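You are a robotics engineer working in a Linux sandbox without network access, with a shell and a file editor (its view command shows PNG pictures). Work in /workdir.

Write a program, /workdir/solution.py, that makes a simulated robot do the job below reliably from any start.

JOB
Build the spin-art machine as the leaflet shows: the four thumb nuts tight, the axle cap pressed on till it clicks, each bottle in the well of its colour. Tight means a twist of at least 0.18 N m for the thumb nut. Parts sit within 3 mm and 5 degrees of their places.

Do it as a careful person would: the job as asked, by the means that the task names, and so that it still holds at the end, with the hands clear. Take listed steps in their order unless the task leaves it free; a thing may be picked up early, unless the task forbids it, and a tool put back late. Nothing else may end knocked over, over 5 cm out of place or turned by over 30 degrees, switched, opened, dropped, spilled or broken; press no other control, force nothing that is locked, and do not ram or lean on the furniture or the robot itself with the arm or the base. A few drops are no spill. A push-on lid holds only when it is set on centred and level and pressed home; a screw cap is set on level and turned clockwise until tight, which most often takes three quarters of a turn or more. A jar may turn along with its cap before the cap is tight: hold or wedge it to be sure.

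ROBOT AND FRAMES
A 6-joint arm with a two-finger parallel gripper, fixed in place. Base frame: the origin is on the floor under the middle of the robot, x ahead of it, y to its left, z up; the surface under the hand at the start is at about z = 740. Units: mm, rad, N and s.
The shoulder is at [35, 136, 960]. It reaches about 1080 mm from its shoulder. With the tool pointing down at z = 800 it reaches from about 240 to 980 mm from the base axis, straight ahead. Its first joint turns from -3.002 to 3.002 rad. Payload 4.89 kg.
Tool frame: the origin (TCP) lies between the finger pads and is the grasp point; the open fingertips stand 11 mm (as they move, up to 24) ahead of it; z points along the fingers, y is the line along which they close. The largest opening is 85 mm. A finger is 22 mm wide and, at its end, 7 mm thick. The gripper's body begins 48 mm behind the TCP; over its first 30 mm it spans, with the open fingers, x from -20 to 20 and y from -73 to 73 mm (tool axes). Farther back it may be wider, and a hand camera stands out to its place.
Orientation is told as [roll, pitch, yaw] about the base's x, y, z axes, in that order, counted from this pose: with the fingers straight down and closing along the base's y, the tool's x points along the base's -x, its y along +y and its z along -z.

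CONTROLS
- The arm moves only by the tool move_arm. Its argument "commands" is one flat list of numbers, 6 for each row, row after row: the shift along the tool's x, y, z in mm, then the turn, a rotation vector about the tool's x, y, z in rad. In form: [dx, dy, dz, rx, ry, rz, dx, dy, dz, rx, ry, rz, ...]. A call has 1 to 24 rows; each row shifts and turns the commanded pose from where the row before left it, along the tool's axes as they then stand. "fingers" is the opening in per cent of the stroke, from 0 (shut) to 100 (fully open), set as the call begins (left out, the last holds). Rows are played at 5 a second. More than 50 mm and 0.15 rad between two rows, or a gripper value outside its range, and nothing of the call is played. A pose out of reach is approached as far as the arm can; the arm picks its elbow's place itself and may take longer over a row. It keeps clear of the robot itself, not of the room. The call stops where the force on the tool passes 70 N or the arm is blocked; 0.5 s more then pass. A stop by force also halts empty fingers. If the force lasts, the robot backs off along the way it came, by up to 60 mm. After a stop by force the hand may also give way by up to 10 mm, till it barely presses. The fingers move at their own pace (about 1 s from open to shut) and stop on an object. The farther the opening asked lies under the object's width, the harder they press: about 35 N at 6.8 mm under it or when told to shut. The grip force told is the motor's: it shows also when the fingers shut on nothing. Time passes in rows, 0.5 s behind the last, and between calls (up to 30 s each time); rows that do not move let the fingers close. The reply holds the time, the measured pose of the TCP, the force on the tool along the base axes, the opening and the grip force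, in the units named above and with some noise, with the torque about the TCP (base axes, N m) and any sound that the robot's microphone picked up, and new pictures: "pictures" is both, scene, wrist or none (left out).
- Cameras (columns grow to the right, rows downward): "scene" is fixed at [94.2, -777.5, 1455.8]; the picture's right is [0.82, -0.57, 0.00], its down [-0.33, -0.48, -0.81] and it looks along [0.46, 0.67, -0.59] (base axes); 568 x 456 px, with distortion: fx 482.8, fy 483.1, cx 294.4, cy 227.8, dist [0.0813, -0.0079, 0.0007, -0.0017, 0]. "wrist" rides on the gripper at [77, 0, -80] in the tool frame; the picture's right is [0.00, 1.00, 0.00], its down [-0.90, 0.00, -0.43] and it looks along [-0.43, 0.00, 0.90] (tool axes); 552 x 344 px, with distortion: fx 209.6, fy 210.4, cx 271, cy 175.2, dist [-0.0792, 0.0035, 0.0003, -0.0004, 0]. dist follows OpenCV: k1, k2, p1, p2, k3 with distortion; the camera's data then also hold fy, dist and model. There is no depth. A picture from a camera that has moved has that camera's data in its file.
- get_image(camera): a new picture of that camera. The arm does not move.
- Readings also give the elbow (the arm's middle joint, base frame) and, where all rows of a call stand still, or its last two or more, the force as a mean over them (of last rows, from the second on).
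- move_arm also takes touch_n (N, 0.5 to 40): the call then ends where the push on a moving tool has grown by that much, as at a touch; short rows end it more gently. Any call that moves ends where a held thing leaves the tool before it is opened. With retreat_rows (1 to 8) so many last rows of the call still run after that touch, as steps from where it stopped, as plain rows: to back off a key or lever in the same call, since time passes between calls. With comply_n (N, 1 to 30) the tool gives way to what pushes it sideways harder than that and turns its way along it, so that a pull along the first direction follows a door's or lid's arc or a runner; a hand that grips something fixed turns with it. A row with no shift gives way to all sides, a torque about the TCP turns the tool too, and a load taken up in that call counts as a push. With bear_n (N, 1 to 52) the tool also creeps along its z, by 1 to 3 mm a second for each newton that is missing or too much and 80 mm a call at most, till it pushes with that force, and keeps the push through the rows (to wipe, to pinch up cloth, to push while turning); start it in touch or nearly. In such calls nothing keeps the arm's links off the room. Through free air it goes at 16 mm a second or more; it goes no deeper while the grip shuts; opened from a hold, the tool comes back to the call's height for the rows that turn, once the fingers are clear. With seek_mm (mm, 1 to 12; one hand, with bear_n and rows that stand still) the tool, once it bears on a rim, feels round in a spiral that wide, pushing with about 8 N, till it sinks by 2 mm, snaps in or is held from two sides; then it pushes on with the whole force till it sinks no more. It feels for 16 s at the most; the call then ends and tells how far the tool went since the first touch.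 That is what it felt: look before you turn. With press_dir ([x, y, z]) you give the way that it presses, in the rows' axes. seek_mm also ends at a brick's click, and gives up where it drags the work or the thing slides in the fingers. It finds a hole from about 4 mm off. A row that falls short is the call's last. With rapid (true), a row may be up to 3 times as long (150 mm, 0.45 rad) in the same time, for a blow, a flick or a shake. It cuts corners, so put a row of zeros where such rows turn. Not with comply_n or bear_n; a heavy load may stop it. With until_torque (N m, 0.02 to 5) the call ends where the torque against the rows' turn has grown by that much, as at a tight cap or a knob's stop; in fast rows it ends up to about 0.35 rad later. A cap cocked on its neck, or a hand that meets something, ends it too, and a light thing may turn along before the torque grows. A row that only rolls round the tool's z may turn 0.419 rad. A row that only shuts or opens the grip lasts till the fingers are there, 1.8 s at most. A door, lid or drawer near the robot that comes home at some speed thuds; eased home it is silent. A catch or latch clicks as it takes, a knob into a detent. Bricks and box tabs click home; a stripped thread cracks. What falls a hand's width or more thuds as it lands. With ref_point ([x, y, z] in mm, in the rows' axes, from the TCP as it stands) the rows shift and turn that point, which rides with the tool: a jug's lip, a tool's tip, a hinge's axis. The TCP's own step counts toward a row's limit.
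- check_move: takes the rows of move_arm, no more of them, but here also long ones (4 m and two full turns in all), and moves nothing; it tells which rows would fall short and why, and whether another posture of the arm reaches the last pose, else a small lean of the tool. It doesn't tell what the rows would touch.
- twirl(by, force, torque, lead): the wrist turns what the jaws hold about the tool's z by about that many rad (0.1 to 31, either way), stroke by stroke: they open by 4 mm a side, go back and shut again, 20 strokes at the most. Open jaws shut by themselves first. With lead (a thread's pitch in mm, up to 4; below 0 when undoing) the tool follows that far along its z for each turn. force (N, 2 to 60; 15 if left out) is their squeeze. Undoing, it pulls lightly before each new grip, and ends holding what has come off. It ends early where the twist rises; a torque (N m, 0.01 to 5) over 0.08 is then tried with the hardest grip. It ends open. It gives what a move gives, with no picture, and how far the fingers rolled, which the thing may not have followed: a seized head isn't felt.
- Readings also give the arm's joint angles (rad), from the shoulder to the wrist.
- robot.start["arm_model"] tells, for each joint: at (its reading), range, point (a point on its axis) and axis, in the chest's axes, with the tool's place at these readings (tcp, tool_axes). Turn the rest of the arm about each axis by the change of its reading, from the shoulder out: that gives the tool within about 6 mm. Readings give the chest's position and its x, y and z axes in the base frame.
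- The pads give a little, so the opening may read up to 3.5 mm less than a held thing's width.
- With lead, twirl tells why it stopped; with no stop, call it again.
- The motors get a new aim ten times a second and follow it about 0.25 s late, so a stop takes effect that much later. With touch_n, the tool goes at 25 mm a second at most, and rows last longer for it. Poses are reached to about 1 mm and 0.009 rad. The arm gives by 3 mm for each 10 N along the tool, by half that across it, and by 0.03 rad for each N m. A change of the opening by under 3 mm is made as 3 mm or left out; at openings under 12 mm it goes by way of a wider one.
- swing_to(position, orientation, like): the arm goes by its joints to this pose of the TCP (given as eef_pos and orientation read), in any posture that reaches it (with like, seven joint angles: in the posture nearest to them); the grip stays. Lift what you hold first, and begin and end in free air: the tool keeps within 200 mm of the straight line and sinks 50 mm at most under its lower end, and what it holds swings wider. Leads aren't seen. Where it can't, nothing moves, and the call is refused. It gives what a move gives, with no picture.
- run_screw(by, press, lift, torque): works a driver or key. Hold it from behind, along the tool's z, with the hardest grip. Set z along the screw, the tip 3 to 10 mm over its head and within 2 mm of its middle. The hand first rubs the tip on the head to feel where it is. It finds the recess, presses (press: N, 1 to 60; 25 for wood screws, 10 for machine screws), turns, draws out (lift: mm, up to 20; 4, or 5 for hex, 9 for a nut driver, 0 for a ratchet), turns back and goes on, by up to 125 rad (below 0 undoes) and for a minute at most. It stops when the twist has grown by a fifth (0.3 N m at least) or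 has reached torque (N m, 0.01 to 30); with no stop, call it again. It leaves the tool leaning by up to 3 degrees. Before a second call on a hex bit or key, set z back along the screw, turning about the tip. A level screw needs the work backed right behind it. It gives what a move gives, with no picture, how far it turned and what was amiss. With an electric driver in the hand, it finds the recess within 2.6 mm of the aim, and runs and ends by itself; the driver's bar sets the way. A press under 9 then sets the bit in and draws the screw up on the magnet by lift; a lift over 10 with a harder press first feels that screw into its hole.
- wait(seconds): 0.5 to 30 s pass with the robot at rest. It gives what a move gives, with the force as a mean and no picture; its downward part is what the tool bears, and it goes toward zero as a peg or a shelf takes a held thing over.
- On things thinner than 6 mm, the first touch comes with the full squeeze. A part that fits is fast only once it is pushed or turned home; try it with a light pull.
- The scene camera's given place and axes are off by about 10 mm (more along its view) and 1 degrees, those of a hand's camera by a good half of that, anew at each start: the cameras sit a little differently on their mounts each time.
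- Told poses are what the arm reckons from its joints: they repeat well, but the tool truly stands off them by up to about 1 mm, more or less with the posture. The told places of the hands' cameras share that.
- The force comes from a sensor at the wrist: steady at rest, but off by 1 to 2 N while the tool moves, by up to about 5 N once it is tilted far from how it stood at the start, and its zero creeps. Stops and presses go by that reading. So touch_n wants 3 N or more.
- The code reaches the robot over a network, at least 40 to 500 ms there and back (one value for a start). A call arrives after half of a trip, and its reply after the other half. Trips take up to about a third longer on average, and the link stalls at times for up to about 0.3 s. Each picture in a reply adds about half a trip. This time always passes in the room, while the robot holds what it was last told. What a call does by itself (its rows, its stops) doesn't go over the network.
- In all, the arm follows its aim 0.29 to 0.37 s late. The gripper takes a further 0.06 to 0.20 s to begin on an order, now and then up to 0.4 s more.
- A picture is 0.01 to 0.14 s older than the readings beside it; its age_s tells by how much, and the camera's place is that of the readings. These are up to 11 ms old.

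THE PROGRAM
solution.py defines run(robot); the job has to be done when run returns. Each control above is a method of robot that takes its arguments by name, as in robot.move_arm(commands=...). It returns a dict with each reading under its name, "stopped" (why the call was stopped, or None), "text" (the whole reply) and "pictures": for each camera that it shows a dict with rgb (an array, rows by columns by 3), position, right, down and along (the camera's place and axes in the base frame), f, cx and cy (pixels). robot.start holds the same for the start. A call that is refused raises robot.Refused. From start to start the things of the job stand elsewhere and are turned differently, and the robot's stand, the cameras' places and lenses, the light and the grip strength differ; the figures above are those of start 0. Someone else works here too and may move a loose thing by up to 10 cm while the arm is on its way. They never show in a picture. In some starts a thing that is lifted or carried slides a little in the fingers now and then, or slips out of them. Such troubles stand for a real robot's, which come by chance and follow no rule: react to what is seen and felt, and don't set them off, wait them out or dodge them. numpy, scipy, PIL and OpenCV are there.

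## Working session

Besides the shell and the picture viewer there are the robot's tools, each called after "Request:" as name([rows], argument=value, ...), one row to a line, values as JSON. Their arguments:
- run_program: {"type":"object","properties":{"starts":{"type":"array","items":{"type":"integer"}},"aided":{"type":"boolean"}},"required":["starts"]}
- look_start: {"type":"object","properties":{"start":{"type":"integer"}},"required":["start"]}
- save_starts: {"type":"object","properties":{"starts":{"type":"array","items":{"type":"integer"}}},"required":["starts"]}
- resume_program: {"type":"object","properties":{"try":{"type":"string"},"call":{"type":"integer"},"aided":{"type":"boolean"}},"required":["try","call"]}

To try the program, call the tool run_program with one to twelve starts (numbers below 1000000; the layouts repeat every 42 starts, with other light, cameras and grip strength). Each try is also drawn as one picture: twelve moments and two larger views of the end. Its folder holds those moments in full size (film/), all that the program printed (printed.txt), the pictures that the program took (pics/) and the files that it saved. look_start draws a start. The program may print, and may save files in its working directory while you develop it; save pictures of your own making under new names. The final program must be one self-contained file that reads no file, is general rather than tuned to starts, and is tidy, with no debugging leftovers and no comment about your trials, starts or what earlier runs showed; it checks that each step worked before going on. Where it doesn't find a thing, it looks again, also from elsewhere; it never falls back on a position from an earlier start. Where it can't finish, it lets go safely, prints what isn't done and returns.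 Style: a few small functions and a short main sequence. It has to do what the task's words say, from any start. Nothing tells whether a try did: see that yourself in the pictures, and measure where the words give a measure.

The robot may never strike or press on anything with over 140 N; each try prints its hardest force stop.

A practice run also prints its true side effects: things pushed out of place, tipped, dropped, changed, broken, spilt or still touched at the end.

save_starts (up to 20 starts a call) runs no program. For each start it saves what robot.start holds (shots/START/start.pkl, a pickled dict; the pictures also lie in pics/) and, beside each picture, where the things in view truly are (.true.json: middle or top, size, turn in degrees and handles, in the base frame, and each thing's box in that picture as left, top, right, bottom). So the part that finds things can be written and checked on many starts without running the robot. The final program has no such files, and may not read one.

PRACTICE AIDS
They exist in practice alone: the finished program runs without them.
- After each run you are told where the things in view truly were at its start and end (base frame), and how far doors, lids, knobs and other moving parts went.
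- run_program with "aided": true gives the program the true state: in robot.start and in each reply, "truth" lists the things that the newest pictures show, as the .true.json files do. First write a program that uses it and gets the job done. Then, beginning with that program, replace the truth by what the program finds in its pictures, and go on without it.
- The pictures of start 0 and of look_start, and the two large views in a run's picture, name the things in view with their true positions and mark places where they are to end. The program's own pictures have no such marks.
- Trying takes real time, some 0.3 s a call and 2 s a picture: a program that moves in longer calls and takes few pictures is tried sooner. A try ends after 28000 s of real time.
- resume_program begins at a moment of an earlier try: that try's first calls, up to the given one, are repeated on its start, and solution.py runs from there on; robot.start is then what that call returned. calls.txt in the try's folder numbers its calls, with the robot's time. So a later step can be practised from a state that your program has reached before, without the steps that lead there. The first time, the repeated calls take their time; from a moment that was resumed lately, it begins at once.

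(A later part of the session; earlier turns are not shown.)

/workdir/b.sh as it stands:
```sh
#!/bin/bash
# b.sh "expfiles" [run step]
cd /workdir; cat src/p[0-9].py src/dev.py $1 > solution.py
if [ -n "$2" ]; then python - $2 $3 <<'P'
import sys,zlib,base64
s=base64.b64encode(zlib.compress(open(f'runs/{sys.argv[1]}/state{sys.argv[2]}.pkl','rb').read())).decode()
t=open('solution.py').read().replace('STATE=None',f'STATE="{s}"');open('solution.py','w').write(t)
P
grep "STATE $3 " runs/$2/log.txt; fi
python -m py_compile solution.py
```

```bash
cd /workdir; cat src/p5*.py
```

```text
# ---------------------------------------------------------------- finding, taking and moving parts

GAP = 10
LEANS = np.radians([-66, 35])
NO_LOAD = np.zeros((0, 3))


def fingertips(width):
    reach, tip = width / 2 + 7.5, finger_length(width)
    return box_points(((-11, -reach, tip), (11, reach, tip)), 999)


def grip_pose(part, grip, pitch=0.0):
    """The tool's pose for a grip; pitch is the angle between the fingers and the part's axis."""
    height = grip.tip + 8 * max(np.cos(pitch), 0) + 11 * abs(np.sin(pitch))
    pose = part.pose @ hand(grip.x, grip.y, height, grip.turn, pitch) @ frame(z=8 - finger_length(grip.width))
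    return raised(pose, max(part.outside()[:, 2].min() + 1.5 - carry(pose, fingertips(grip.width))[:, 2].min(), 0))


def hover_pose(pose):
    return raised(pose, max(TABLE + 118 - pose[2, 3], 55))


def can_stand(pitch):
    """Whether the hand can lean far enough to stand up a part that it holds at this pitch."""
    return LEANS[0] - .1 < pitch < LEANS[1] + .1


def best_seat(room, part, seat, held, width):
    """The cost and the pose of the tool that puts a held part on its seat with the most room."""
    poses = [seat @ frame(turn=turn) @ np.linalg.inv(held) for turn in np.arange(0, 6.2, part.kind.period or PI / 6)]
    return min(((room.cost(pose, width), pose) for pose in poses), key=lambda option: option[0])


class Handler:
    """Works on one part at a time. held: its pose in the tool's frame, while the hand has it."""

    def __init__(self, arm, bench):
        self.arm, self.bench = arm, bench
        self.part, self.held, self.failed = None, None, []

    def room(self):
        return Room(self.bench.heights(without=self.part))

    def travel(self, goal, opening=None):
        """Goes to a pose: an empty hand well above all things, a held part low and slowly."""
        arm = self.arm
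        if self.held is None:
            way = Room(self.bench.heights()).way(arm.pose, goal, max(arm.width, opening or 0), NO_LOAD, 60)
            arm.go(*way, step=45, opening=opening)
        else:
            arm.go(*self.room().way(arm.pose, goal, arm.width, carry(self.held, self.part.shell), 15), step=26)

    def inspect(self):
        """Looks at the machine from above, and notes where it now stands."""
        for dx, z, yaw in ((30, 935, 0), (0, 980, 1.2), (0, 980, -1.2)):
            self.travel(hand(self.bench.board[0, 3] + dx, self.bench.board[1, 3], z, yaw), opening=85)
            if self.bench.track(self.arm.look()):
                return

    def circle(self, spot, rise):
        """Three pictures of a spot, from different sides."""
        room, views = self.room(), []
        turns = np.array([-1.9, 0, 1.9]) * (-1 if posture(self.arm.pose)[2] > 0 else 1)
        for yaw in posture(hand(*spot))[0] + turns:
            pose = hand(*spot, yaw) @ frame(25, 0, -rise)
            while room.cost(drawn_in(pose), 85) % BARRED > 1 and pose[2, 3] < CRUISE:
                pose = raised(pose, 10)
            self.travel(drawn_in(pose), opening=85)
            views.append(self.arm.look())
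        return views

    def suspects(self, floors, allowed):
        """Spots where a lost part may be: where it was last known, then what looks like it on the whole table."""
        kind, tried = self.part.kind, []
        if self.part.pose is not NOWHERE:
            yield np.r_[self.part.outside().mean(0)[:2], self.bench.table + 40]
        views = look_around(self.arm, self.bench.board)
        for pose in sorted(guesses(kind, views, floors, allowed)[:300], key=lambda p: -lock(views, kind.tubes, p, 3.6)[1]):
            if len(tried) < 4 and all(apart(pose, other) > 80 for other in tried):
                tried.append(pose)
                yield carry(pose, self.part.shell.mean(0))

    def find(self, seat):
        """Searches for the part, which may lie anywhere and any way up."""
        part, bench = self.part, self.bench
        floors = np.r_[[bench.table] * 6, bench.table + 4, bench.board[2, 3] + np.array([0, 0, 12, 36, 36]), seat[2, 3]]

        def allowed(poses):
            return bench.may_hold(part, poses)

        for spot in self.suspects(floors, allowed):
            pose = seat
            for rise in (120, 75):
                views = self.circle(spot, rise)
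                pose, support = examine(part.kind, views, [pose, *guesses(part.kind, views, floors, allowed)[:100]], allowed)
                SAY('EXAMINE', spot, rise, pose[:3, 3], 'tilt', round(np.degrees(tilt(pose)), 1), 'foot', round(carry(pose, part.shell)[:, 2].min(), 1), round(support, 2))
                if support < FOUND:
                    break
                spot = carry(pose, part.shell.mean(0))
            else:
                part.pose, part.views = level(pose) if tilt(pose) < .07 else pose, views
                return
        raise Trouble(f'the {part.name} is not to be found')

    def grip_options(self, room, grips, pitches):
        """The grips that the arm can take, as (cost, grip, pitch), the best first."""
        options = []
        for grip in grips:
            for pitch in pitches:
                pose = grip_pose(self.part, grip, pitch)
                lean, roll = stance(pose)[4:]
                if LEANS[0] < lean < LEANS[1] and abs(roll) < .4 and within_reach(hover_pose(pose)):
                    repeats = sum(apart(pose, other) < 12 and np.abs(pose - other)[:3, :3].max() < .3 for other in self.failed)
                    options.append((room.cost(pose, grip.width + GAP) + 10 * abs(pitch) + 30 * abs(roll)
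                                    + 400 * (not can_stand(pitch)) + 600 * repeats, grip, pitch))
        return sorted(option for option in options if option[0] < BARRED)[:16]

    def plan_grip(self, seat):
        """A grip for mounting the part if there is room for one, else one for moving it; with its pitch."""
        part, room = self.part, self.room()

        def with_seat(option):
            held = np.linalg.inv(grip_pose(part, option[1])) @ part.pose
            return option[0] + .2 * best_seat(room, part, seat, held, option[1].width + GAP)[0]

        options = self.grip_options(room, part.kind.grips, [0.0]) if tilt(part.pose) < .07 else []
        if options and options[0][0] < MARGINS[0]:
            SAY('plan', part.name, part.pose[:2, 3], 'cost', round(options[0][0], 1))
            return min(options, key=with_seat)[1:]
        pitches = [pitch for pitch in np.radians(np.arange(-180, 180, 5)) if abs(abs(pitch) - tilt(part.pose)) < -LEANS[0]]
        for cost, grip, pitch in self.grip_options(room, part.kind.grips + part.kind.spare, pitches):
            if self.arm.can_reach(grip_pose(part, grip, pitch)):
                SAY('plan lean', part.name, part.pose[:2, 3], 'cost', round(cost, 1), np.array(grip), np.degrees(pitch), np.degrees(stance(grip_pose(part, grip, pitch))[3:]))
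                return grip, pitch
        raise Trouble(f'the {part.name} is out of reach')

    def sight(self):
        """Looks for the part, upright on the table, from where the hand is, and updates its pose."""
        part, view = self.part, self.arm.look()
        taken = self.bench.covered(without=part)
        found = sightings(part.kind, [view], self.bench.table,
                          lambda xy: (np.hypot(*(xy - part.pose[:2, 3]).T) < 190) & ~taken[cells(xy)], 1)
        SAY('sight', [(p[:2, 3], round(float(s), 2)) for p, s in found])
        pose, score = max(found, key=lambda entry: entry[1] - apart(entry[0], part.pose) / 400, default=(None, 0))
        if score > 1.1:
            pose = best_turn([view], part.kind, fit([view], part.kind.tubes, pose, ON_TABLE)[0])
            pose = fit([view], part.kind.tubes, pose, ON_TABLE, (1.5, 1.5))[0]
        if score <= 1.1 or lock([view], part.kind.tubes, pose, 0)[1] < FOUND:
            raise Trouble(f'the {part.name} is not where it was')
        if apart(pose, part.pose) > 10: SAY('MOVED', part.name, round(apart(pose, part.pose)))
        SAY('fit', pose[:3, 3], round(np.degrees(heading(pose)), 1), round(lock([view], part.kind.tubes, pose, 0)[1], 2))
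        part.pose, part.views = pose, [view]

    def approach(self, seat):
        """Brings the open hand over the part. Gives the grip and its pitch."""
        part = self.part
        for _ in range(4):
            grip, pitch = self.plan_grip(seat)
            planned = grip_pose(part, grip, pitch)
            self.travel(hover_pose(planned), opening=grip.width + GAP + 1.5)
            if len(part.views) > 1:
                return grip, pitch
            self.sight()
            grip = min((like for like in part.kind.grips + part.kind.spare if like.width == grip.width),
                       key=lambda like: np.abs((grip_pose(part, like, pitch) - planned) * (100, 100, 100, 1)).sum())
            if apart(grip_pose(part, grip, pitch), planned) < 8:
                return grip, pitch
        raise Trouble(f'the {part.name} does not stay put')

    def pick(self, seat):
        """Takes the part. Tells whether the hand holds it as it must for mounting."""
        arm, part = self.arm, self.part
        grip, pitch = self.approach(seat)
        pose, upright = grip_pose(part, grip, pitch), tilt(part.pose) < .07
        self.failed.append(pose)
        over = part.outside()[:, 2].max() + 8 - carry(pose, fingertips(grip.width))[:, 2].min()
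        arm.go(hover_pose(pose), raised(pose, over), step=25)
        arm.go(pose, step=4, touch_n=5)
        close, old = arm.look(), part.pose
        if upright:
            part.pose = fit([*part.views, close], part.kind.tubes, part.pose, (1, 1, 1.5, 0, 0, .03))[0]
            part.pose = best_turn([close], part.kind, part.pose)
        support = lock([close], part.kind.tubes, part.pose, 2.4)[1]
        SAY('close', (part.pose - old)[:3, 3], 'tool', (np.linalg.inv(arm.pose) @ part.pose)[:3, 3], 'turn', round(np.degrees(wrap(heading(part.pose) - heading(old))), 2), round(support, 2))
        if support < .18:
            raise Trouble(f'the {part.name} is not between the fingers')
        held = np.linalg.inv(arm.pose) @ part.pose
        arm.grip(grip.width - 10)
        if abs(arm.width - grip.width) > 3.5 or arm.width < 1.5:
            raise Trouble(f'the {part.name} is not in the fingers')
        self.held, part.views = held, []
        self.failed.pop()
        return upright and pitch == 0 and grip in part.kind.grips

    def let_go(self, gap=7):
        self.arm.grip(max(self.arm.width + 1.5 + gap, 13))
        self.held = None
        self.arm.go(raised(self.arm.pose, 30), step=10)

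    def free_poses(self, lean, want):
        """Poses of the tool, at this lean, that put the held part on bare table; want is the room wished for."""
        arm, room = self.arm, self.room()
        space = cv2.distanceTransform(np.uint8((room.heights == 0) & self.bench.top), cv2.DIST_L2, 5) * CELL
        load = carry(self.held, self.part.shell)
        spots = cell_points(self.bench.table)[::8, ::8].reshape(-1, 3)
        out = np.hypot(*(spots - SHOULDER)[:, :2].T)
        spare = space[cells(spots)] - np.ptp(self.part.shell[:, 1]) / 2
        rating = np.linalg.norm(spots - carry(arm.pose, load.mean(0)), axis=1) - 8 * np.minimum(spare, want)
        fine = (out > 400) & (out < 850) & (spare > 25)
        for spot in spots[fine][rating[fine].argsort()][:400]:
            yaw = stance(arm.pose)[3] + posture(hand(*spot))[0] - posture(arm.pose)[0]
            for turn in sorted(np.arange(-3, 3.1, .5), key=abs):
                pose = hand(0, 0, 0, yaw + turn, lean)
                lowest = carry(pose, np.vstack([load, fingertips(arm.width)]))[:, 2].min()
                pose[:3, 3] = spot - (*carry(pose, load.mean(0))[:2], lowest)
                if space[cells(carry(pose, load))].min() > 22 and room.cost(pose, arm.width + GAP) < 5:
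                    yield pose

    def set_aside(self, seat):
        """Puts the held part down on a free spot: upright if the hand can lean that far, else on its side."""
        arm, part = self.arm, self.part
        pitch = np.arctan2(-self.held[0, 2], -self.held[2, 2])
        upright = can_stand(pitch)
        lean = np.clip(pitch if upright else pitch - np.sign(pitch) * PI / 2, *LEANS)
        pose = next((pose for pose in self.free_poses(lean, 45 if upright else 110) if arm.can_reach(pose)), None)
        if pose is None:
            raise Trouble('there is no free spot on the table')
        SAY('aside', (pose @ self.held)[:3, 3], 'pitch', round(np.degrees(pitch)), np.degrees(stance(pose)[3:]), 'tilt', round(np.degrees(tilt(pose @ self.held))))
        self.travel(raised(pose, 12))
        stopped = arm.move(raised(pose, -6), step=1.5, touch_n=3)
        part.pose = pose @ self.held
        if upright:
            part.pose = frame(*part.pose[:2, 3], self.bench.table, heading(part.pose))
        self.let_go(GAP)
        if not upright:
            self.find(seat)
```

```bash
cd /workdir; cat src/p6*.py; cat src/dev.py exp/e8.py exp/e9.py
```

```text
# ---------------------------------------------------------------- building

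class Builder(Handler):
    def measure_hold(self):
        """Looks how the part sits in the fingers, since it may have slid."""
        view, tubes = self.arm.look(), self.part.kind.tubes
        pose, share = fit([view], tubes, view.tool @ self.held, IN_HAND, (6, 4, 2.5, 1.5, 1.5), carry(view.tool, (0, 0, 12)))
        now = np.linalg.inv(view.tool) @ pose
        SAY('in hand', now[:3, 3], 'change', (now - self.held)[:3, 3], np.degrees(Rotation.from_matrix((now @ np.linalg.inv(self.held))[:3, :3]).as_rotvec()), round(lock([view], tubes, pose, 0)[1], 2))
        self.held = now

    def height_over(self, seat):
        return (self.arm.pose @ self.held - seat)[2, 3]

    def sink(self, seat):
        """Lowers the held part, and feels for the hole where it is caught. Tells whether it came down."""
        arm = self.arm
        arm.move(raised(arm.pose, -self.height_over(seat) - 3), step=2.5, touch_n=8)
        SAY('RESULT', self.part.name, 'gap', round(self.height_over(seat), 1), (arm.pose @ self.held - seat)[:2, 3])
        for attempt in range(4):
            if 2.5 < self.height_over(seat) < 9:
                self.measure_hold()
            if self.height_over(seat) < 2.5:
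                return True
            if attempt < 3:
                arm.play([STILL] * 2, bear_n=10, seek_mm=3)
                SAY('SEEK gap', round(self.height_over(seat), 1), (arm.pose @ self.held - seat)[:2, 3], str(arm.reply['stopped'])[18:40])
        return False

    def twist_to(self, angle, rise=0):
        """Turns the held part about its axis to this heading."""
        here = self.arm.pose @ self.held
        self.arm.go(here @ frame(z=rise, turn=wrap(angle - heading(here))) @ np.linalg.inv(self.held))

    def insert(self, step, seat):
        """Brings the held part over its seat and down onto it. Gives the seat, turned as the part went on."""
        arm, depth = self.arm, step.entry - step.seat
        cost, pose = best_seat(self.room(), self.part, seat, self.held, arm.width + 8)
        seat = pose @ self.held
        self.travel(raised(pose, depth + 18))
        self.measure_hold()
        pose = seat @ np.linalg.inv(self.held)
        if step.name != 'cover':
            pose = hand(*stance(pose)[:4])
            pose = frame(*(seat - pose @ self.held)[:3, 3]) @ pose
        for rise in (12, 7, 3):
            arm.go(raised(pose, depth + rise))
        SAY('seat cost', round(cost, 1), 'err', stance(arm.pose) - stance(raised(pose, depth + 3)))
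        for twist in np.radians((0, *step.twists)):
            if twist:
                SAY('TWIST', np.degrees(twist))
                arm.go(raised(arm.pose, 3))
                self.twist_to(heading(seat) + twist, 3)
            if self.sink(seat):
                return seat @ frame(turn=twist)
        raise Trouble(f'the {step.name} does not go on')

    def run_down(self, seat, free_turn):
        """Spins a nut down its stud, fast for the turn that is sure to be free and then slowly, until it resists."""
        arm, turned = self.arm, 0
        low = raised(arm.pose, -self.height_over(seat) - NUT_TRAVEL)
        self.held = None
        while turned < 60:
            start = arm.reply['joint angles'][-1]
            fast = turned < free_turn - .5
            end = min(2.9, start + free_turn - turned) if fast else 2.9
            stopped = arm.roll_to(end, .41 if fast else .13, opening=15, until_torque=.12)
            turned += arm.reply['joint angles'][-1] - start
            if stopped:
                SAY('TURNED', round(turned, 1), arm.reply['wrist_torque'])
                if turned < free_turn - 6:
                    raise Trouble('the thumb nut stops too early')
                return
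            if end == 2.9:
                arm.roll_to(-2.9, .41, opening=35)
                if arm.pose[2, 3] > low[2, 3] + 1.5:
                    arm.go(raised(arm.pose, low[2, 3] - arm.pose[2, 3]))
        raise Trouble('the thumb nut does not take')

    def tighten(self):
        """Twists a seated nut with the hardest grip, and reads the twist. Weak fingers slip before the first aim."""
        arm = self.arm
        for aim in (.27, .22, .2, .19, .19):
            arm.roll_to(min(arm.reply['joint angles'][-1], 1), .41, opening=35)
            idle = arm.reply['wrist_torque'][2]
            arm.grip(0)
            if arm.width < 22:
                raise Trouble('the thumb nut is not in the fingers')
            stopped = arm.roll_to(arm.reply['joint angles'][-1] + .68, .03, until_torque=aim)
            SAY('TIGHT', aim, idle, arm.reply['wrist_torque'][2], arm.reply['gripper_force'], bool(stopped))
            if stopped:
                return
        raise Trouble('the thumb nut is not tight')

    def press_cap(self):
        """Presses on the cap with the shut fingertips, harder and harder, until it clicks."""
        arm = self.arm
        top = hand(*carry(self.part.pose, (0, 0, 15 + finger_length(0))), stance(arm.pose)[3])
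        arm.go(raised(top, max(arm.pose[2, 3] - top[2, 3], 12)), opening=0)
        arm.go(raised(top, 6))
        arm.move(raised(top, -4), step=2, touch_n=4)
        pushed = 0
        while 'snap' not in arm.sounds and arm.reply['ft_force'][2] < 56 and pushed < 32:
            arm.play([[0, 0, 2.5, 0, 0, 0], STILL])
            pushed += 2.5
        SAY('PRESS', pushed, arm.reply['ft_force'], arm.sounds)
        arm.play([[0, 0, -pushed / 3 - 8, 0, 0, 0]] * 3)
        arm.grip(30)
        if 'snap' not in arm.sounds:
            raise Trouble('the axle cap did not click')

    def seat_of(self, step):
        keys = [heading(part.pose) - heading(self.bench.board) for part in self.bench.mounted if part.name == step.key]
        return self.bench.board @ frame(*step.place, step.seat, wrap(sum(keys), PI / 3))

    def fetch(self, seat):
        """Takes the part the way it is mounted, by way of a free spot if it has to."""
        for _ in range(5):
            if self.pick(seat):
                return
            self.set_aside(seat)
        raise Trouble(f'the {self.part.name} cannot be taken upright')

    def put_on(self, step):
        """Puts the part on its seat, lets go, and makes sure that it is there."""
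        arm, part, seat = self.arm, self.part, self.seat_of(step)
        self.fetch(seat)
        arm.sounds = ''
        seat = self.insert(step, seat)
        if step.name == 'crank':
            seat = frame(*seat[:3, 3], heading(self.bench.board))
            self.twist_to(heading(seat))
        part.pose = frame(*(arm.pose @ self.held)[:2, 3], seat[2, 3], heading(seat))
        if step.name == 'thumb nut':
            self.run_down(seat, 35)
            self.tighten()
            seat = raised(seat, -NUT_TRAVEL)
        self.let_go()
        if step.name == 'axle cap':
            self.press_cap()
        self.confirm(seat)

    def confirm(self, seat):
        """Checks in a close picture that the part stands on its seat, wherever the board has slid."""
        part, bench, close = self.part, self.bench, self.arm.look()
        part.pose = seat
        bench.loose.remove(part)
        bench.mounted.append(part)
        self.inspect()
        seen, support = lock([close], part.kind.tubes, part.pose, 2.4)
        SAY('after', (seen - part.pose)[:2, 3], round(support, 2))
        if support < FOUND:
            bench.loose.append(bench.mounted.pop())
            raise Trouble(f'the {part.name} does not look right')

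    def finish(self, step):
        """Completes the step for a part that was found on its seat."""
        part, seat = self.part, self.seat_of(step)
        if step.name == 'thumb nut':
            self.pick(seat)
            self.run_down(seat, 0)
            self.tighten()
            self.let_go()
        if step.name == 'axle cap':
            self.travel(hand(*carry(part.pose, (0, 0, 70))))
            self.press_cap()
        self.bench.loose.remove(part)
        self.bench.mounted.append(part)

    def recover(self, step):
        """After trouble: frees the hand and finds out where the part is."""
        arm, part = self.arm, self.part
        if self.held is not None and arm.reply['gripper_force'] > 3 and arm.width > 1.5:
            self.set_aside(self.seat_of(step))
            self.inspect()
        else:
            if self.held is not None:
                part.pose = arm.pose @ self.held
            self.let_go()
            self.inspect()
            self.find(self.seat_of(step))

    def mount(self, step):
        """Does a step of the leaflet, with new attempts after trouble. Tells whether it is done."""
        seat, self.failed = self.seat_of(step), []
        self.part = min((part for part in self.bench.loose if part.name == step.name), key=lambda part: apart(part.pose, seat))
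        for attempt in range(8):
            try:
                if attempt or self.part.pose is NOWHERE:
                    self.recover(step)
                if self.part.sits_on(self.seat_of(step)):
                    SAY('FINISH')
                    self.finish(step)
                else:
                    self.put_on(step)
                return True
            except (Trouble, self.arm.robot.Refused) as trouble:
                SAY('TROUBLE', str(trouble)[:70], self.arm.pose[:3, 3], self.arm.sounds)
                print(f'{step.name}: {trouble}')
        return False


# ---------------------------------------------------------------- getting ready

def find_board(arm):
    for x, y in ((560, 130), (680, 130), (560, -100), (560, 350), (440, 130)):
        arm.go(hand(x, y, 1100), opening=85)
        board = rough_board(arm.look())
        if board is not None:
            return board
    raise Trouble('the board is not to be seen')


def feel_height(arm, spot):
    above = hand(*spot[:3, 3], wrap(heading(spot) + PI / 2, PI)) @ frame(z=-finger_length(0))
    arm.go(raised(above, 100), opening=0)
    arm.go(raised(above, 14))
    touched = arm.move(raised(above, -8), step=1, touch_n=4)
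    height = arm.pose[2, 3] - finger_length(0)
    arm.go(raised(above, 100))
    if not touched:
        raise Trouble('the board is not felt')
    return height


def set_up(arm):
    """Finds the board, the camera's true place on the hand, and the parts."""
    board = find_board(arm)
    wide, close = look_around(arm, board), []
    for z, yaw in ((1000, 0), (890, 0), (890, 1.3), (890, 2.4), (890, -1.3)):
        arm.go(hand(*board[:2, 3], z, yaw))
        close.append(arm.look())
    board, arm.trim, _ = fit_board(wide + close, board, arm.trim, calibrate=True)
    collars = [sum(view.read(view.colour('brass'), view.project(carry(pose, ring(8, AROUND, 9, *AXLE)))).sum()
                   for view in close) for pose in (board, board @ frame(turn=PI))]
    board = board @ frame(turn=PI * np.argmax(collars))
    board[2, 3] = feel_height(arm, board @ frame(-20, 45))
    board, arm.trim, agree = fit_board(wide + close, board, arm.trim, calibrate=True)
    SAY('board', board[:3, 3], np.degrees(heading(board)), arm.trim, agree)
    if agree < 400:
        raise Trouble('the board is not seen well enough')
    bench = Bench(board)
    bench.survey(wide, [step.name for step in STEPS])
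    return bench




class Log:
    """dev only: prints every call and keeps replies with pictures"""
    def __init__(s,robot): s.r=robot; s.start=robot.start; s.Refused=robot.Refused; s.n=0; s.f=open('log.txt','w')
    def __getattr__(s,name):
        def call(**k):
            import pickle
            r=getattr(s.r,name)(**k); s.n+=1
            if name=='check_move':
                if 'every row' not in r['text']: s.say('CHECK',r['text'][:200].replace('\n',' '))
                return r
            kk={a:(round(b,2) if isinstance(b,float) else b) for a,b in k.items() if a!='commands'}
            t=r['text'].split('\n')
            extra=[l for l in t if not l.startswith('stopped in') and not any(l.startswith(p) for p in('clock','eef_pos','orientation','ft_force','wrist_torque','width','gripper_force','joint','elbow','mean force','chest'))]
            print(f"#{s.n} {name} n={len(k.get('commands',[]))//6} {kk} -> t={r.get('clock')} p={r.get('eef_pos')} o={r.get('orientation')} F={r.get('mean force') or r.get('ft_force')} T={r.get('wrist_torque')} w={r.get('width')} g={r.get('gripper_force')} stop={r['stopped']} {' | '.join(extra)[:400]}",file=s.f,flush=True)
            if r.get('pictures'): pickle.dump(dict(r),open(f'r{s.n}.pkl','wb'))
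            return r
        return call
    def say(s,*a): print('   ',*a,file=s.f,flush=True)
np.set_printoptions(precision=2,suppress=True,linewidth=200)
LOG=[None]
def SAY(*a):
    if LOG[0]: LOG[0].say(*a)
    elif LOG[1:]: print('   ',*a)
STATE=None
OPT={}
def keep(B,i):
    import pickle
    b=B.bench
    pickle.dump(dict(i=i,trim=B.arm.trim,board=b.board,loose=[(p.name,p.pose) for p in b.loose],mounted=[(p.name,p.pose) for p in b.mounted],others=b.others,top=b.top),open(f'state{i}.pkl','wb'))
    SAY('STATE',i,'call',B.arm.robot.n)
def begin(robot):
    robot=LOG[0]=Log(robot);arm=Arm(robot);first=0
    if STATE:
        import pickle,zlib,base64
        s=pickle.loads(zlib.decompress(base64.b64decode(STATE)));first=s['i'];arm.trim=s['trim'];b=Bench(s['board'])
        b.loose=[Part(*x) for x in s['loose']];b.mounted=[Part(*x) for x in s['mounted']];b.others=s['others'];b.top=s.get('top',b.top)
    else: b=set_up(arm)
    return Builder(arm,b),first
def run(robot):
    B,first=begin(robot)
    for i,step in list(enumerate(STEPS))[first:]:
        keep(B,i);SAY('=====',step.name)
        if not B.mount(step): SAY('GIVE UP');return
    SAY('DONE')
def run(robot):
    """lay parts on their sides, find them, and stand them up again"""
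    B,first=begin(robot);arm=B.arm;keep(B,0)
    names=[['spacer','thumb nut','purple bottle'],['axle cap','spindle gear','crank'],['thumb nut','axle cap','spacer']][int(abs(B.bench.board[0,3])/50+.5)%3]
    for name in names:
        SAY('=====',name);step=[s for s in STEPS if s.name==name][0];seat=B.seat_of(step);B.failed=[]
        part=B.part=min((p for p in B.bench.loose if p.name==name),key=lambda p:apart(p.pose,seat))
        try:
            if stretch(hand(*part.pose[:3,3]))>700: B.pick(seat);B.set_aside(seat)
            plan=B.plan_grip
            def lay(seat):
                o=B.grip_options(B.room(),part.kind.spare[9::18] or part.kind.grips,[np.radians(-60)]);return o[0][1:]
            B.plan_grip=lay;B.pick(seat);B.plan_grip=plan
            pose=next(p for p in B.free_poses(np.radians(30),110) if arm.can_reach(p))
            B.travel(raised(pose,12));arm.move(raised(pose,-6),step=1.5,touch_n=3);part.pose=arm.pose@B.held;SAY('LAID',part.pose[:3,3],part.pose[:3,2]);B.let_go(GAP)
            B.find(seat);SAY('FOUND',part.pose[:3,3],part.pose[:3,2])
            for _ in range(3):
                B.pick(seat);B.set_aside(seat)
                if tilt(part.pose)<.1: break
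            B.approach(seat);SAY('UPRIGHT')
        except (Trouble,IndexError,StopIteration) as e:
            B.plan_grip=plan;SAY('TROUBLE',repr(e));B.let_go()
```

```bash
cd /workdir; ls runs | tail -12; for s in 1 2 3 5 6 11; do grep -m1 "board \[" runs/014_start$s/log.txt; done; cat dv.py; cat tools.py; ./b.sh "exp/e8.py exp/e9.py"
```

```text
012_start0
012_start3
013_start0
013_start11
013_start3
013_start8
014_start1
014_start11
014_start2
014_start3
014_start5
014_start6
    board [607.97 140.33 768.32] -90.01647415549598 [ 2.9  -1.95  0.79  1.35 -0.1   0.49] 1235
    board [757.78 190.39 768.42] -90.0321332919713 [ 2.14 -3.51 -2.12  0.56  0.31 -1.5 ] 1219
    board [758.38 189.61 767.72] -90.04156133585919 [-7.84 -2.52 10.86 -0.13  0.68  0.28] 1292
    board [707.1   91.49 767.82] -89.96522087446584 [-1.48 10.24  4.78  0.54  1.17 -0.39] 1169
    board [657.44 189.88 768.02] -90.04304119214305 [ 3.3   1.56 -4.11  0.32 -0.36  0.75] 1272
    board [659.12 140.15 768.42] -90.00148342233356 [-5.02  1.58 -7.75  0.21 -0.2   0.09] 1289
import sys,pickle,json,time,re,glob
for k in sorted(glob.glob("/workdir/src/p?.py")): exec(open(k).read())
exec(open("/workdir/src/dev.py").read())
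from tools import sheet
np.set_printoptions(precision=2,suppress=True,linewidth=200)
def rep(run,n): return pickle.load(open(f'/workdir/runs/{run}/r{n}.pkl','rb'))
def nums(s): return np.array([float(x) for x in re.findall(r'-?\d+\.?\d*(?:e-?\d+)?',s)])
def info(run):
    l=[l for l in open(f'/workdir/runs/{run}/log.txt') if l.strip().startswith('board')][0];x=nums(l.split('np.')[0])
    return frame(*x[:3],np.radians(x[3])),x[4:10]
def marks(run,key):
    """(last picture number, step name, line) for log lines starting with key"""
    out=[];n=0;name=''
    for l in open(f'/workdir/runs/{run}/log.txt'):
        if l.startswith('#') and 'pictures' in l[:90]: n=int(l[1:].split()[0])
        t=l.strip()
        if t.startswith('====='): name=t[6:]
        if t.startswith(key): out.append((n,name,t))
    return out
def draw(v,tubes,pose,w=380,pad=10,gain=True,dots=True):
    P,_=outline(tubes,carry(np.linalg.inv(pose),v.eye));uv=v.project(carry(pose,P));ok=v.read(v.free,uv)>0
    lo=np.clip(uv.min(0)-pad,0,[540,330]).astype(int);hi=np.clip(uv.max(0)+pad,lo+8,[551,343]).astype(int)
    s=w/(hi-lo).max();im=v.picture['rgb'][lo[1]:hi[1],lo[0]:hi[0],::-1].astype(np.float32)
    im=np.uint8(255*np.clip(im/np.percentile(im,99.5),0,1)**.7);im=cv2.resize(im,None,fx=s,fy=s,interpolation=cv2.INTER_CUBIC)
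    if dots:
      for p,o in zip(uv,ok): cv2.circle(im,tuple(np.round(((p-lo+0.5)*s-0.5)*4).astype(int)),3,(255,255,0) if o else (255,0,255),-1,cv2.LINE_AA,2)
    return im
import cv2, numpy as np, pickle, json, glob, os
def up(path, out, s=3, box=None):
    im=cv2.imread(path)
    if box: im=im[box[1]:box[3], box[0]:box[2]]
    cv2.imwrite(out, cv2.resize(im,None,fx=s,fy=s,interpolation=cv2.INTER_CUBIC))
def sheet(paths,out,cols=3,s=1,box=None,labels=None):
    ims=[]
    for i,p in enumerate(paths):
        im=cv2.imread(p) if isinstance(p,str) else p
        if box: im=im[box[1]:box[3], box[0]:box[2]]
        im=cv2.resize(im,None,fx=s,fy=s,interpolation=cv2.INTER_CUBIC)
        t=labels[i] if labels else (p[-30:] if isinstance(p,str) else str(i))
        cv2.putText(im,t,(3,14),0,0.45,(0,0,0),3);cv2.putText(im,t,(3,14),0,0.45,(255,255,255),1)
        ims.append(im)
    h=max(i.shape[0] for i in ims);w=max(i.shape[1] for i in ims)
    rows=(len(ims)+cols-1)//cols
    o=np.zeros((rows*h,cols*w,3),np.uint8)
    for i,im in enumerate(ims):
        o[i//cols*h:i//cols*h+im.shape[0], i%cols*w:i%cols*w+im.shape[1]]=im
    cv2.imwrite(out,o)
def load(run,n,c='wrist'):
    return pickle.load(open(f'runs/{run}/{n}.pkl','rb'))['pictures'][c]
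def bgr(p): return p['rgb'][:,:,::-1].copy()
```

```bash
cd /workdir; sed -i 's/return LEANS\[0\] - .1 < pitch < LEANS\[1\] + .1/return LEANS[0] - .2 < pitch < LEANS[1] + .2/' src/p5.py; ./b.sh "exp/e8.py exp/e9.py"
```

```text
(no output)
```

Request:
run_program(starts=[1,6,5])

```text
start 1: the program ran to its end; ended at 327 s after 137 calls; force stops 0; side effects: none; picture: runs/015_start1/film.png
truly, at the start (base frame, mm): spindle gear middle [451.0, -164.0, 769.0], turned 165.0 degrees; double gear middle [541.0, -98.0, 755.0], turned 102.0 degrees; crank gear middle [337.0, 152.0, 765.0], turned -127.0 degrees; spacer middle [865.0, 472.0, 756.0], turned -22.0 degrees; spacer middle [837.0, 395.0, 756.0], turned 91.0 degrees; spacer middle [718.0, 222.0, 756.0], turned -9.0 degrees; spacer middle [714.0, 124.0, 756.0], turned -9.0 degrees; gear cover middle [628.0, 420.0, 750.0], turned 0.0 degrees; splash guard middle [721.0, -90.0, 760.0], turned -91.0 degrees; turntable middle [699.0, -298.0, 750.0], turned -114.0 degrees; round canvas middle [461.0, 672.0, 748.0], turned 141.0 degrees; crank middle [743.0, 33.0, 760.0], turned -87.0 degrees; dropper bottle middle [624.0, 649.0, 780.0], turned -141.0 degrees; dropper bottle middle [530.0, 566.0, 780.0], turned 128.0 degrees; thumb nut middle [763.0, 184.0, 746.0], turned 71.0 degrees; thumb nut middle [320.0, 413.0, 746.0], turned -110.0 degrees
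truly, at the end (base frame, mm): spindle gear middle [451.0, -164.0, 769.0], turned 165.0 degrees; double gear middle [541.0, -98.0, 755.0], turned 102.0 degrees; crank gear middle [337.0, 152.0, 765.0], turned -127.0 degrees; spacer middle [865.0, 472.0, 756.0], turned -22.0 degrees; spacer middle [837.0, 395.0, 756.0], turned 91.0 degrees; spacer middle [718.0, 222.0, 756.0], turned -9.0 degrees; spacer middle [870.0, -207.0, 756.0], turned 159.0 degrees; gear cover middle [628.0, 420.0, 750.0], turned 0.0 degrees; splash guard middle [721.0, -90.0, 760.0], turned -91.0 degrees; turntable middle [699.0, -298.0, 750.0], turned -114.0 degrees; round canvas middle [461.0, 672.0, 748.0], turned 141.0 degrees; crank middle [743.0, 33.0, 760.0], turned -87.0 degrees; dropper bottle middle [548.0, 657.0, 780.0], turned 93.0 degrees; dropper bottle middle [530.0, 566.0, 780.0], turned 128.0 degrees; thumb nut middle [763.0, 184.0, 746.0], turned 71.0 degrees; thumb nut middle [320.0, 413.0, 746.0], turned -110.0 degrees

start 6: the program ran to its end; ended at 277 s after 106 calls; force stops 0; side effects: none; picture: runs/015_start6/film.png
truly, at the start (base frame, mm): spindle gear middle [635.0, -197.0, 769.0], turned 66.0 degrees; double gear middle [607.0, -70.0, 755.0], turned 93.0 degrees; crank gear middle [473.0, -13.0, 765.0], turned -175.0 degrees; spacer middle [862.0, 439.0, 756.0], turned 41.0 degrees; spacer middle [924.0, 491.0, 756.0], turned -163.0 degrees; spacer middle [775.0, 247.0, 756.0], turned -115.0 degrees; spacer middle [778.0, 289.0, 756.0], turned -111.0 degrees; gear cover middle [678.0, 470.0, 750.0], turned 0.0 degrees; splash guard middle [762.0, -46.0, 760.0], turned -89.0 degrees; turntable middle [792.0, -223.0, 750.0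], turned 11.0 degrees; round canvas middle [444.0, 445.0, 748.0], turned -74.0 degrees; crank middle [799.0, 154.0, 760.0], turned 92.0 degrees; dropper bottle middle [477.0, 681.0, 780.0], turned 55.0 degrees; dropper bottle middle [539.0, 644.0, 780.0], turned -58.0 degrees; thumb nut middle [499.0, 337.0, 746.0], turned 75.0 degrees; thumb nut middle [446.0, 265.0, 746.0], turned 145.0 degrees
truly, at the end (base frame, mm): spindle gear middle [638.0, -225.0, 769.0], turned 99.0 degrees; double gear middle [607.0, -70.0, 755.0], turned 93.0 degrees; crank gear middle [473.0, -13.0, 765.0], turned -175.0 degrees; spacer middle [862.0, 439.0, 756.0], turned 41.0 degrees; spacer middle [924.0, 491.0, 756.0], turned -163.0 degrees; spacer middle [775.0, 247.0, 756.0], turned -115.0 degrees; spacer middle [778.0, 289.0, 756.0], turned -111.0 degrees; gear cover middle [678.0, 470.0, 750.0], turned 0.0 degrees; splash guard middle [762.0, -46.0, 760.0], turned -89.0 degrees; turntable middle [792.0, -223.0, 750.0], turned 11.0 degrees; crank middle [799.0, 154.0, 760.0], turned 92.0 degrees; dropper bottle middle [477.0, 681.0, 780.0], turned 55.0 degrees; dropper bottle middle [539.0, 644.0, 780.0], turned -58.0 degrees; thumb nut middle [499.0, 337.0, 746.0], turned 75.0 degrees; thumb nut middle [446.0, 265.0, 746.0], turned 145.0 degrees; thumb nut middle [813.0, 344.0, 746.0], turned -9.0 degrees

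start 5: the program ran to its end; ended at 312 s after 133 calls; force stops 0; side effects: none; picture: runs/015_start5/film.png
truly, at the start (base frame, mm): spindle gear middle [603.0, -300.0, 769.0], turned 60.0 degrees; double gear middle [804.0, -328.0, 755.0], turned -14.0 degrees; crank gear middle [513.0, -140.0, 765.0], turned 179.0 degrees; spacer middle [835.0, 276.0, 756.0], turned 165.0 degrees; spacer middle [738.0, 264.0, 756.0], turned 21.0 degrees; spacer middle [940.0, -226.0, 756.0], turned 122.0 degrees; spacer middle [836.0, 163.0, 756.0], turned -110.0 degrees; gear cover middle [747.0, 394.0, 750.0], turned 2.0 degrees; splash guard middle [711.0, -160.0, 760.0], turned -113.0 degrees; turntable middle [979.0, -310.0, 750.0], turned -11.0 degrees; round canvas middle [692.0, 556.0, 748.0], turned 85.0 degrees; crank middle [852.0, 12.0, 760.0], turned -109.0 degrees; dropper bottle middle [946.0, 504.0, 780.0], turned -103.0 degrees; dropper bottle middle [527.0, 415.0, 780.0], turned -15.0 degrees; thumb nut middle [495.0, 96.0, 746.0], turned 163.0 degrees; thumb nut middle [544.0, 251.0, 746.0], turned -34.0 degrees
truly, at the end (base frame, mm): spindle gear middle [603.0, -300.0, 769.0], turned 60.0 degrees; double gear middle [804.0, -328.0, 755.0], turned -14.0 degrees; crank gear middle [513.0, -140.0, 765.0], turned 179.0 degrees; spacer middle [835.0, 276.0, 756.0], turned 165.0 degrees; spacer middle [738.0, 264.0, 756.0], turned 21.0 degrees; spacer middle [940.0, -226.0, 756.0], turned 122.0 degrees; spacer middle [488.0, 543.0, 756.0], turned -113.0 degrees; gear cover middle [747.0, 394.0, 750.0], turned 2.0 degrees; splash guard middle [711.0, -160.0, 760.0], turned -113.0 degrees; turntable middle [979.0, -310.0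, 750.0], turned -11.0 degrees; round canvas middle [692.0, 556.0, 748.0], turned 85.0 degrees; crank middle [852.0, 12.0, 760.0], turned -109.0 degrees; dropper bottle middle [946.0, 504.0, 780.0], turned -103.0 degrees; dropper bottle middle [527.0, 415.0, 780.0], turned -15.0 degrees; thumb nut middle [495.0, 96.0, 746.0], turned 163.0 degrees; thumb nut middle [544.0, 251.0, 746.0], turned -34.0 degrees
```

```bash
cd /workdir; for s in 1 6 5; do echo "--- $s"; grep -v '^#' runs/015_start$s/log.txt | cut -c1-190; done
```

```text
--- 1
    board [607.99 140.36 768.32] -89.99828515370513 [ 2.82 -1.92  0.83  1.33 -0.12  0.48] 1232
    STATE 0 call 30
    ===== spacer
    sight [(array([714.08, 125.33]), 1.69), (array([695.43, 127.29]), 1.12)]
    fit [714.09 125.33 740.32] 0.0 0.64
    close [-0.1   0.22  1.43] tool [-21.27  -0.59  28.95] turn -0.0 0.73
    LAID [ 879.1  -202.34  752.31] [-0.85 -0.52  0.01]
    EXAMINE [ 870.   -207.9   780.32] 120 [ 878.28 -200.13  750.9 ] tilt 95.6 foot 739.1 0.63
    EXAMINE [ 869.37 -205.91  749.86] 75 [ 879.   -200.21  750.54] tilt 90.4 foot 741.5 0.67
    FOUND [ 879.   -200.21  750.54] [-0.85 -0.53 -0.01]
    CHECK would fall short: row 4, 5, 6, 7, 8, 9 (row 4: joint 3 at its end (1 is at the shoulder); short by 2.0 mm and 0.122 rad; another posture of the arm reaches the last pose)
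    CHECK would fall short: row 5, 6, 7, 8, 9 (row 5: joint 3 at its end (1 is at the shoulder); short by 1.0 mm and 0.489 rad; another posture of the arm reaches the last pose)
    CHECK would fall short: row 4, 5, 6, 7 (row 4: joint 3 at its end (1 is at the shoulder); short by 1.0 mm and 0.122 rad; another posture of the arm reaches the last pose)
    plan lean spacer [ 879.   -200.21] cost 11.9 [17.6  12.    5.76  0.    0.  ] -59.99999999999999 [31.14 30.41  2.13]
    close [0. 0. 0.] tool [-19.15   0.47  33.53] turn 0.0 0.77
    aside [ 870.05 -208.04  740.37] pitch -60 [-131.56  -60.1     0.  ] tilt 0
    plan spacer [ 870.05 -208.04] cost 0.0
    sight [(array([ 870.65, -206.54]), 1.76), (array([874.86, -15.31]), 0.98), (array([847.81, -42.54]), 0.81), (array([833.5 , -58.83]), 0.8)]
    fit [ 870.67 -206.54  740.32] -8.7 0.84
    UPRIGHT
    ===== thumb nut
    sight [(array([755.51, 122.5 ]), 1.85)]
    fit [755.5  122.49 740.32] 3.6 0.92
    TROUBLE Trouble("stopped in row 4: the force on the tool changed by as much as was asked; the commanded pose now lies on the row's line, as far along as the tool got")
    ===== purple bottle
    plan purple bottle [623.5  650.04] cost 0.0
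    sight [(array([623.67, 649.79]), 1.46)]
    fit [623.66 649.79 740.32] -4.4 0.65
    close [-0.04  0.16  0.59] tool [-0.18  0.44 46.6 ] turn -0.0 0.52
    aside [613.92 640.11 740.34] pitch 0 [35.79  0.23 -0.  ] tilt 0
    sight [(array([614.75, 639.33]), 1.33)]
    fit [614.88 639.4  740.32] -0.5 0.61
    close [ 0.01  0.55 -0.19] tool [-31.94  -0.07  35.56] turn -0.0 0.68
    CHECK would fall short: row 2, 3, 4 (row 2: joint 3 at its end (1 is at the shoulder); short by 3.0 mm and 0.14 rad; another posture of the arm reaches the last pose)
    CHECK would fall short: row 2, 3, 4, 5 (row 2: joint 3 at its end (1 is at the shoulder); short by 4.0 mm and 0.192 rad; another posture of the arm reaches the last pose)
    CHECK would fall short: row 2, 3, 4, 5, 6, 7 (row 2: joint 3 at its end (1 is at the shoulder); short by 4.0 mm and 0.227 rad; another posture of the arm reaches the last pose)
    CHECK would fall short: row 2, 3, 4, 5, 6, 7, 8, 9, 10 (row 2: joint 3 at its end (1 is at the shoulder); short by 3.0 mm and 0.279 rad; another posture of the arm reaches the last pose)
    CHECK would fall short: row 2, 3, 4, 5, 6, 7, 8 (row 2: joint 3 at its end (1 is at the shoulder); short by 4.0 mm and 0.332 rad; another posture of the arm reaches the last pose)
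    LAID [674.25 624.88 754.73] [-1.   -0.02  0.  ]
    EXAMINE [630.22 623.93 780.32] 120 [673.4  625.24 753.16] tilt 88.4 foot 739.7 0.53
    EXAMINE [629.39 624.27 754.4 ] 75 [572.47 616.24 756.24] tilt 90.8 foot 742.1 0.62
    FOUND [572.47 616.24 756.24] [-0.95  0.3  -0.01]
    CHECK would fall short: row 3, 4, 5, 6, 7, 8 (row 3: joint 3 at its end (1 is at the shoulder); short by 4.0 mm and 0.157 rad; another posture of the arm reaches the last pose)
    CHECK would fall short: row 3, 4, 5, 6, 7, 8, 9 (row 3: joint 3 at its end (1 is at the shoulder); short by 5.0 mm and 0.227 rad; another posture of the arm reaches the last pose)
    CHECK would fall short: row 3, 4, 5, 6, 7 (row 3: joint 3 at its end (1 is at the shoulder); short by 1.0 mm and 0.052 rad; another posture of the arm reaches the last pose)
    plan lean purple bottle [572.47 616.24] cost 27.4 [27.  24.   0.7  0.   0. ] -55.0 [-25.57  34.99  14.47]
    close [0. 0. 0.] tool [-27.55  -0.19  41.22] turn 0.0 0.59
    aside [549.87 655.79 740.35] pitch -55 [-33.22 -55.33   0.  ] tilt 0
    plan purple bottle [549.87 655.79] cost 0.0
    sight [(array([547.58, 658.07]), 1.58)]
    fit [547.37 658.2  740.32] -10.0 0.81
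    UPRIGHT
--- 6
    board [657.46 189.85 767.92] -90.02907264476862 [ 3.51  1.79 -3.87  0.4  -0.32  0.75] 1271
    STATE 0 call 30
    ===== axle cap
    sight [(array([399.79, -98.49]), 1.82), (array([239.5 , -98.55]), 1.14), (array([240.39, -38.52]), 1.08), (array([221.68, -97.09]), 1.06)]
    fit [399.77 -98.49 739.92] -0.1 0.75
    close [-0.03  0.31 -0.67] tool [-15.71  -0.37  25.8 ] turn 0.0 0.65
    LAID [ 408.38 -323.3   752.1 ] [-0.5   0.87  0.  ]
    EXAMINE [ 406.22 -319.54  779.92] 120 [ 408.04 -316.9   742.95] tilt 7.1 foot 741.9 0.78
    EXAMINE [ 408.28 -317.38  747.25] 75 [ 408.76 -316.56  743.4 ] tilt 6.4 foot 742.4 0.69
    FOUND [ 408.76 -316.56  743.4 ] [ 0.05 -0.1   0.99]
    plan lean axle cap [ 408.76 -316.56] cost 0.0 [17.6   4.    3.14  0.    0.  ] 0.0 [-66.    -6.38  -0.07]
    close [0. 0. 0.] tool [-0.04 -0.16 28.47] turn 0.0 0.54
    aside [ 406.   -320.    739.92] pitch 0 [-66.54   0.07   0.  ] tilt 0
    plan axle cap [ 406. -320.] cost 0.0
    sight [(array([ 407.8 , -323.72]), 1.75)]
    fit [ 407.82 -323.77  739.92] -4.1 0.76
    UPRIGHT
    ===== spindle gear
    sight [(array([ 634.82, -196.68]), 1.38)]
    fit [ 635.25 -196.93  739.92] 36.0 0.5
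    close [0.31 0.05 0.82] tool [-33.67   0.47  35.75] turn 29.23 0.6
    LAID [ 650.35 -238.56  760.79] [-0.82  0.58  0.  ]
    EXAMINE [ 630.64 -224.61  779.92] 120 [ 650.43 -233.75  762.  ] tilt 105.9 foot 739.8 0.41
    EXAMINE [ 630.75 -221.43  755.37] 75 [ 650.94 -233.81  762.16] tilt 106.4 foot 740.0 0.4
    FOUND [ 650.94 -233.81  762.16] [-0.82  0.51 -0.28]
    plan lean spindle gear [ 650.94 -233.81] cost 15.6 [16.   26.    2.27  0.    0.  ] -75.0 [-30.52  31.34  -4.77]
    close [0. 0. 0.] tool [-36.26   0.31  30.  ] turn 0.0 0.62
    aside [ 633.78 -224.31  743.19] pitch -75 [ -3.57 -66.    -0.  ] tilt 9
    plan spindle gear [ 633.78 -224.31] cost 0.0
    sight [(array([ 638.41, -225.29]), 1.41), (array([ 548.92, -340.02]), 0.76)]
    fit [ 637.49 -224.88  739.92] 39.6 0.4
    UPRIGHT
    ===== crank
    TROUBLE IndexError('list index out of range')
--- 5
    board [707.07  91.62 767.62] -89.95493920580796 [-1.22  9.99  5.31  0.62  1.08 -0.4 ] 1187
    STATE 0 call 30
    ===== thumb nut
    sight [(array([584.01,  23.98]), 1.82)]
    fit [584.01  23.96 739.62] -9.2 0.91
    close [ 0.1   0.19 -2.35] tool [-17.03   0.54  25.72] turn -0.0 0.83
    LAID [421.71 202.04 752.2 ] [-0.02  1.    0.  ]
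    EXAMINE [421.58 208.03 779.62] 120 [728.38   5.99 746.08] tilt 25.4 foot 743.3 0.54
    EXAMINE [726.88   8.08 751.5 ] 75 [572.85 180.59 754.5 ] tilt 71.3 foot 743.8 0.76
    FOUND [572.85 180.59 754.5 ] [-0.87  0.38  0.32]
    plan lean thumb nut [572.85 180.59] cost 79.2 [26.    4.    4.71  0.    0.  ] -45.0 [-24.32  26.33   1.  ]
    close [0. 0. 0.] tool [-12.31  -0.71  27.28] turn 0.0 0.04
    TROUBLE Trouble('the thumb nut is not between the fingers')
    ===== axle cap
    sight [(array([584.  , 121.68]), 1.74), (array([672.82, 241.75]), 0.85)]
    fit [583.99 121.7  739.62] 0.0 0.49
    close [ 0.06 -0.31  0.14] tool [-15.92   0.3   25.11] turn 0.0 0.51
    LAID [422.34 206.04 772.95] [ 0.02  1.   -0.  ]
    EXAMINE [422.41 210.38 779.62] 120 [405.99 209.04 740.58] tilt 13.2 foot 738.6 0.66
    EXAMINE [405.01 208.91 744.8 ] 75 [405.12 208.71 743.47] tilt 1.4 foot 743.3 0.75
    FOUND [405.12 208.71 743.47] [ 0. -0.  1.]
    plan axle cap [405.12 208.71] cost 0.0
    TROUBLE Trouble("stopped in row 5: the force on the tool changed by as much as was asked; the commanded pose now lies on the row's line, as far along as the tool got")
    ===== spacer
    sight [(array([836.08, 163.07]), 1.64), (array([737.86, 264.61]), 1.61), (array([834.97, 277.78]), 1.6), (array([794.06, 209.  ]), 1.05)]
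    fit [836.05 163.06 739.62] -0.0 0.6
    close [ 0.12 -0.33  0.43] tool [-21.93   0.09  28.62] turn 0.0 0.73
    LAID [511.75 539.32 752.59] [-0.89  0.45 -0.  ]
    EXAMINE [502.2  544.08 779.62] 120 [478.51 548.47 747.22] tilt 85.1 foot 738.5 0.61
    EXAMINE [488.01 543.7  748.13] 75 [479.28 548.53 749.58] tilt 89.4 foot 740.8 0.58
    FOUND [479.28 548.53 749.58] [ 0.89 -0.46  0.01]
    plan lean spacer [479.28 548.53] cost 6.0 [17.6  12.    2.27  0.    0.  ] 25.0 [-24.89 -64.39   3.05]
    close [0. 0. 0.] tool [ 4.37 -0.34 40.24] turn 0.0 0.58
    aside [485.99 543.95 739.66] pitch 25 [-7.11 24.98  0.  ] tilt 0
    plan spacer [485.99 543.95] cost 0.0
    sight [(array([486.86, 544.28]), 1.69)]
    fit [486.86 544.28 739.62] -4.4 0.76
    UPRIGHT
```

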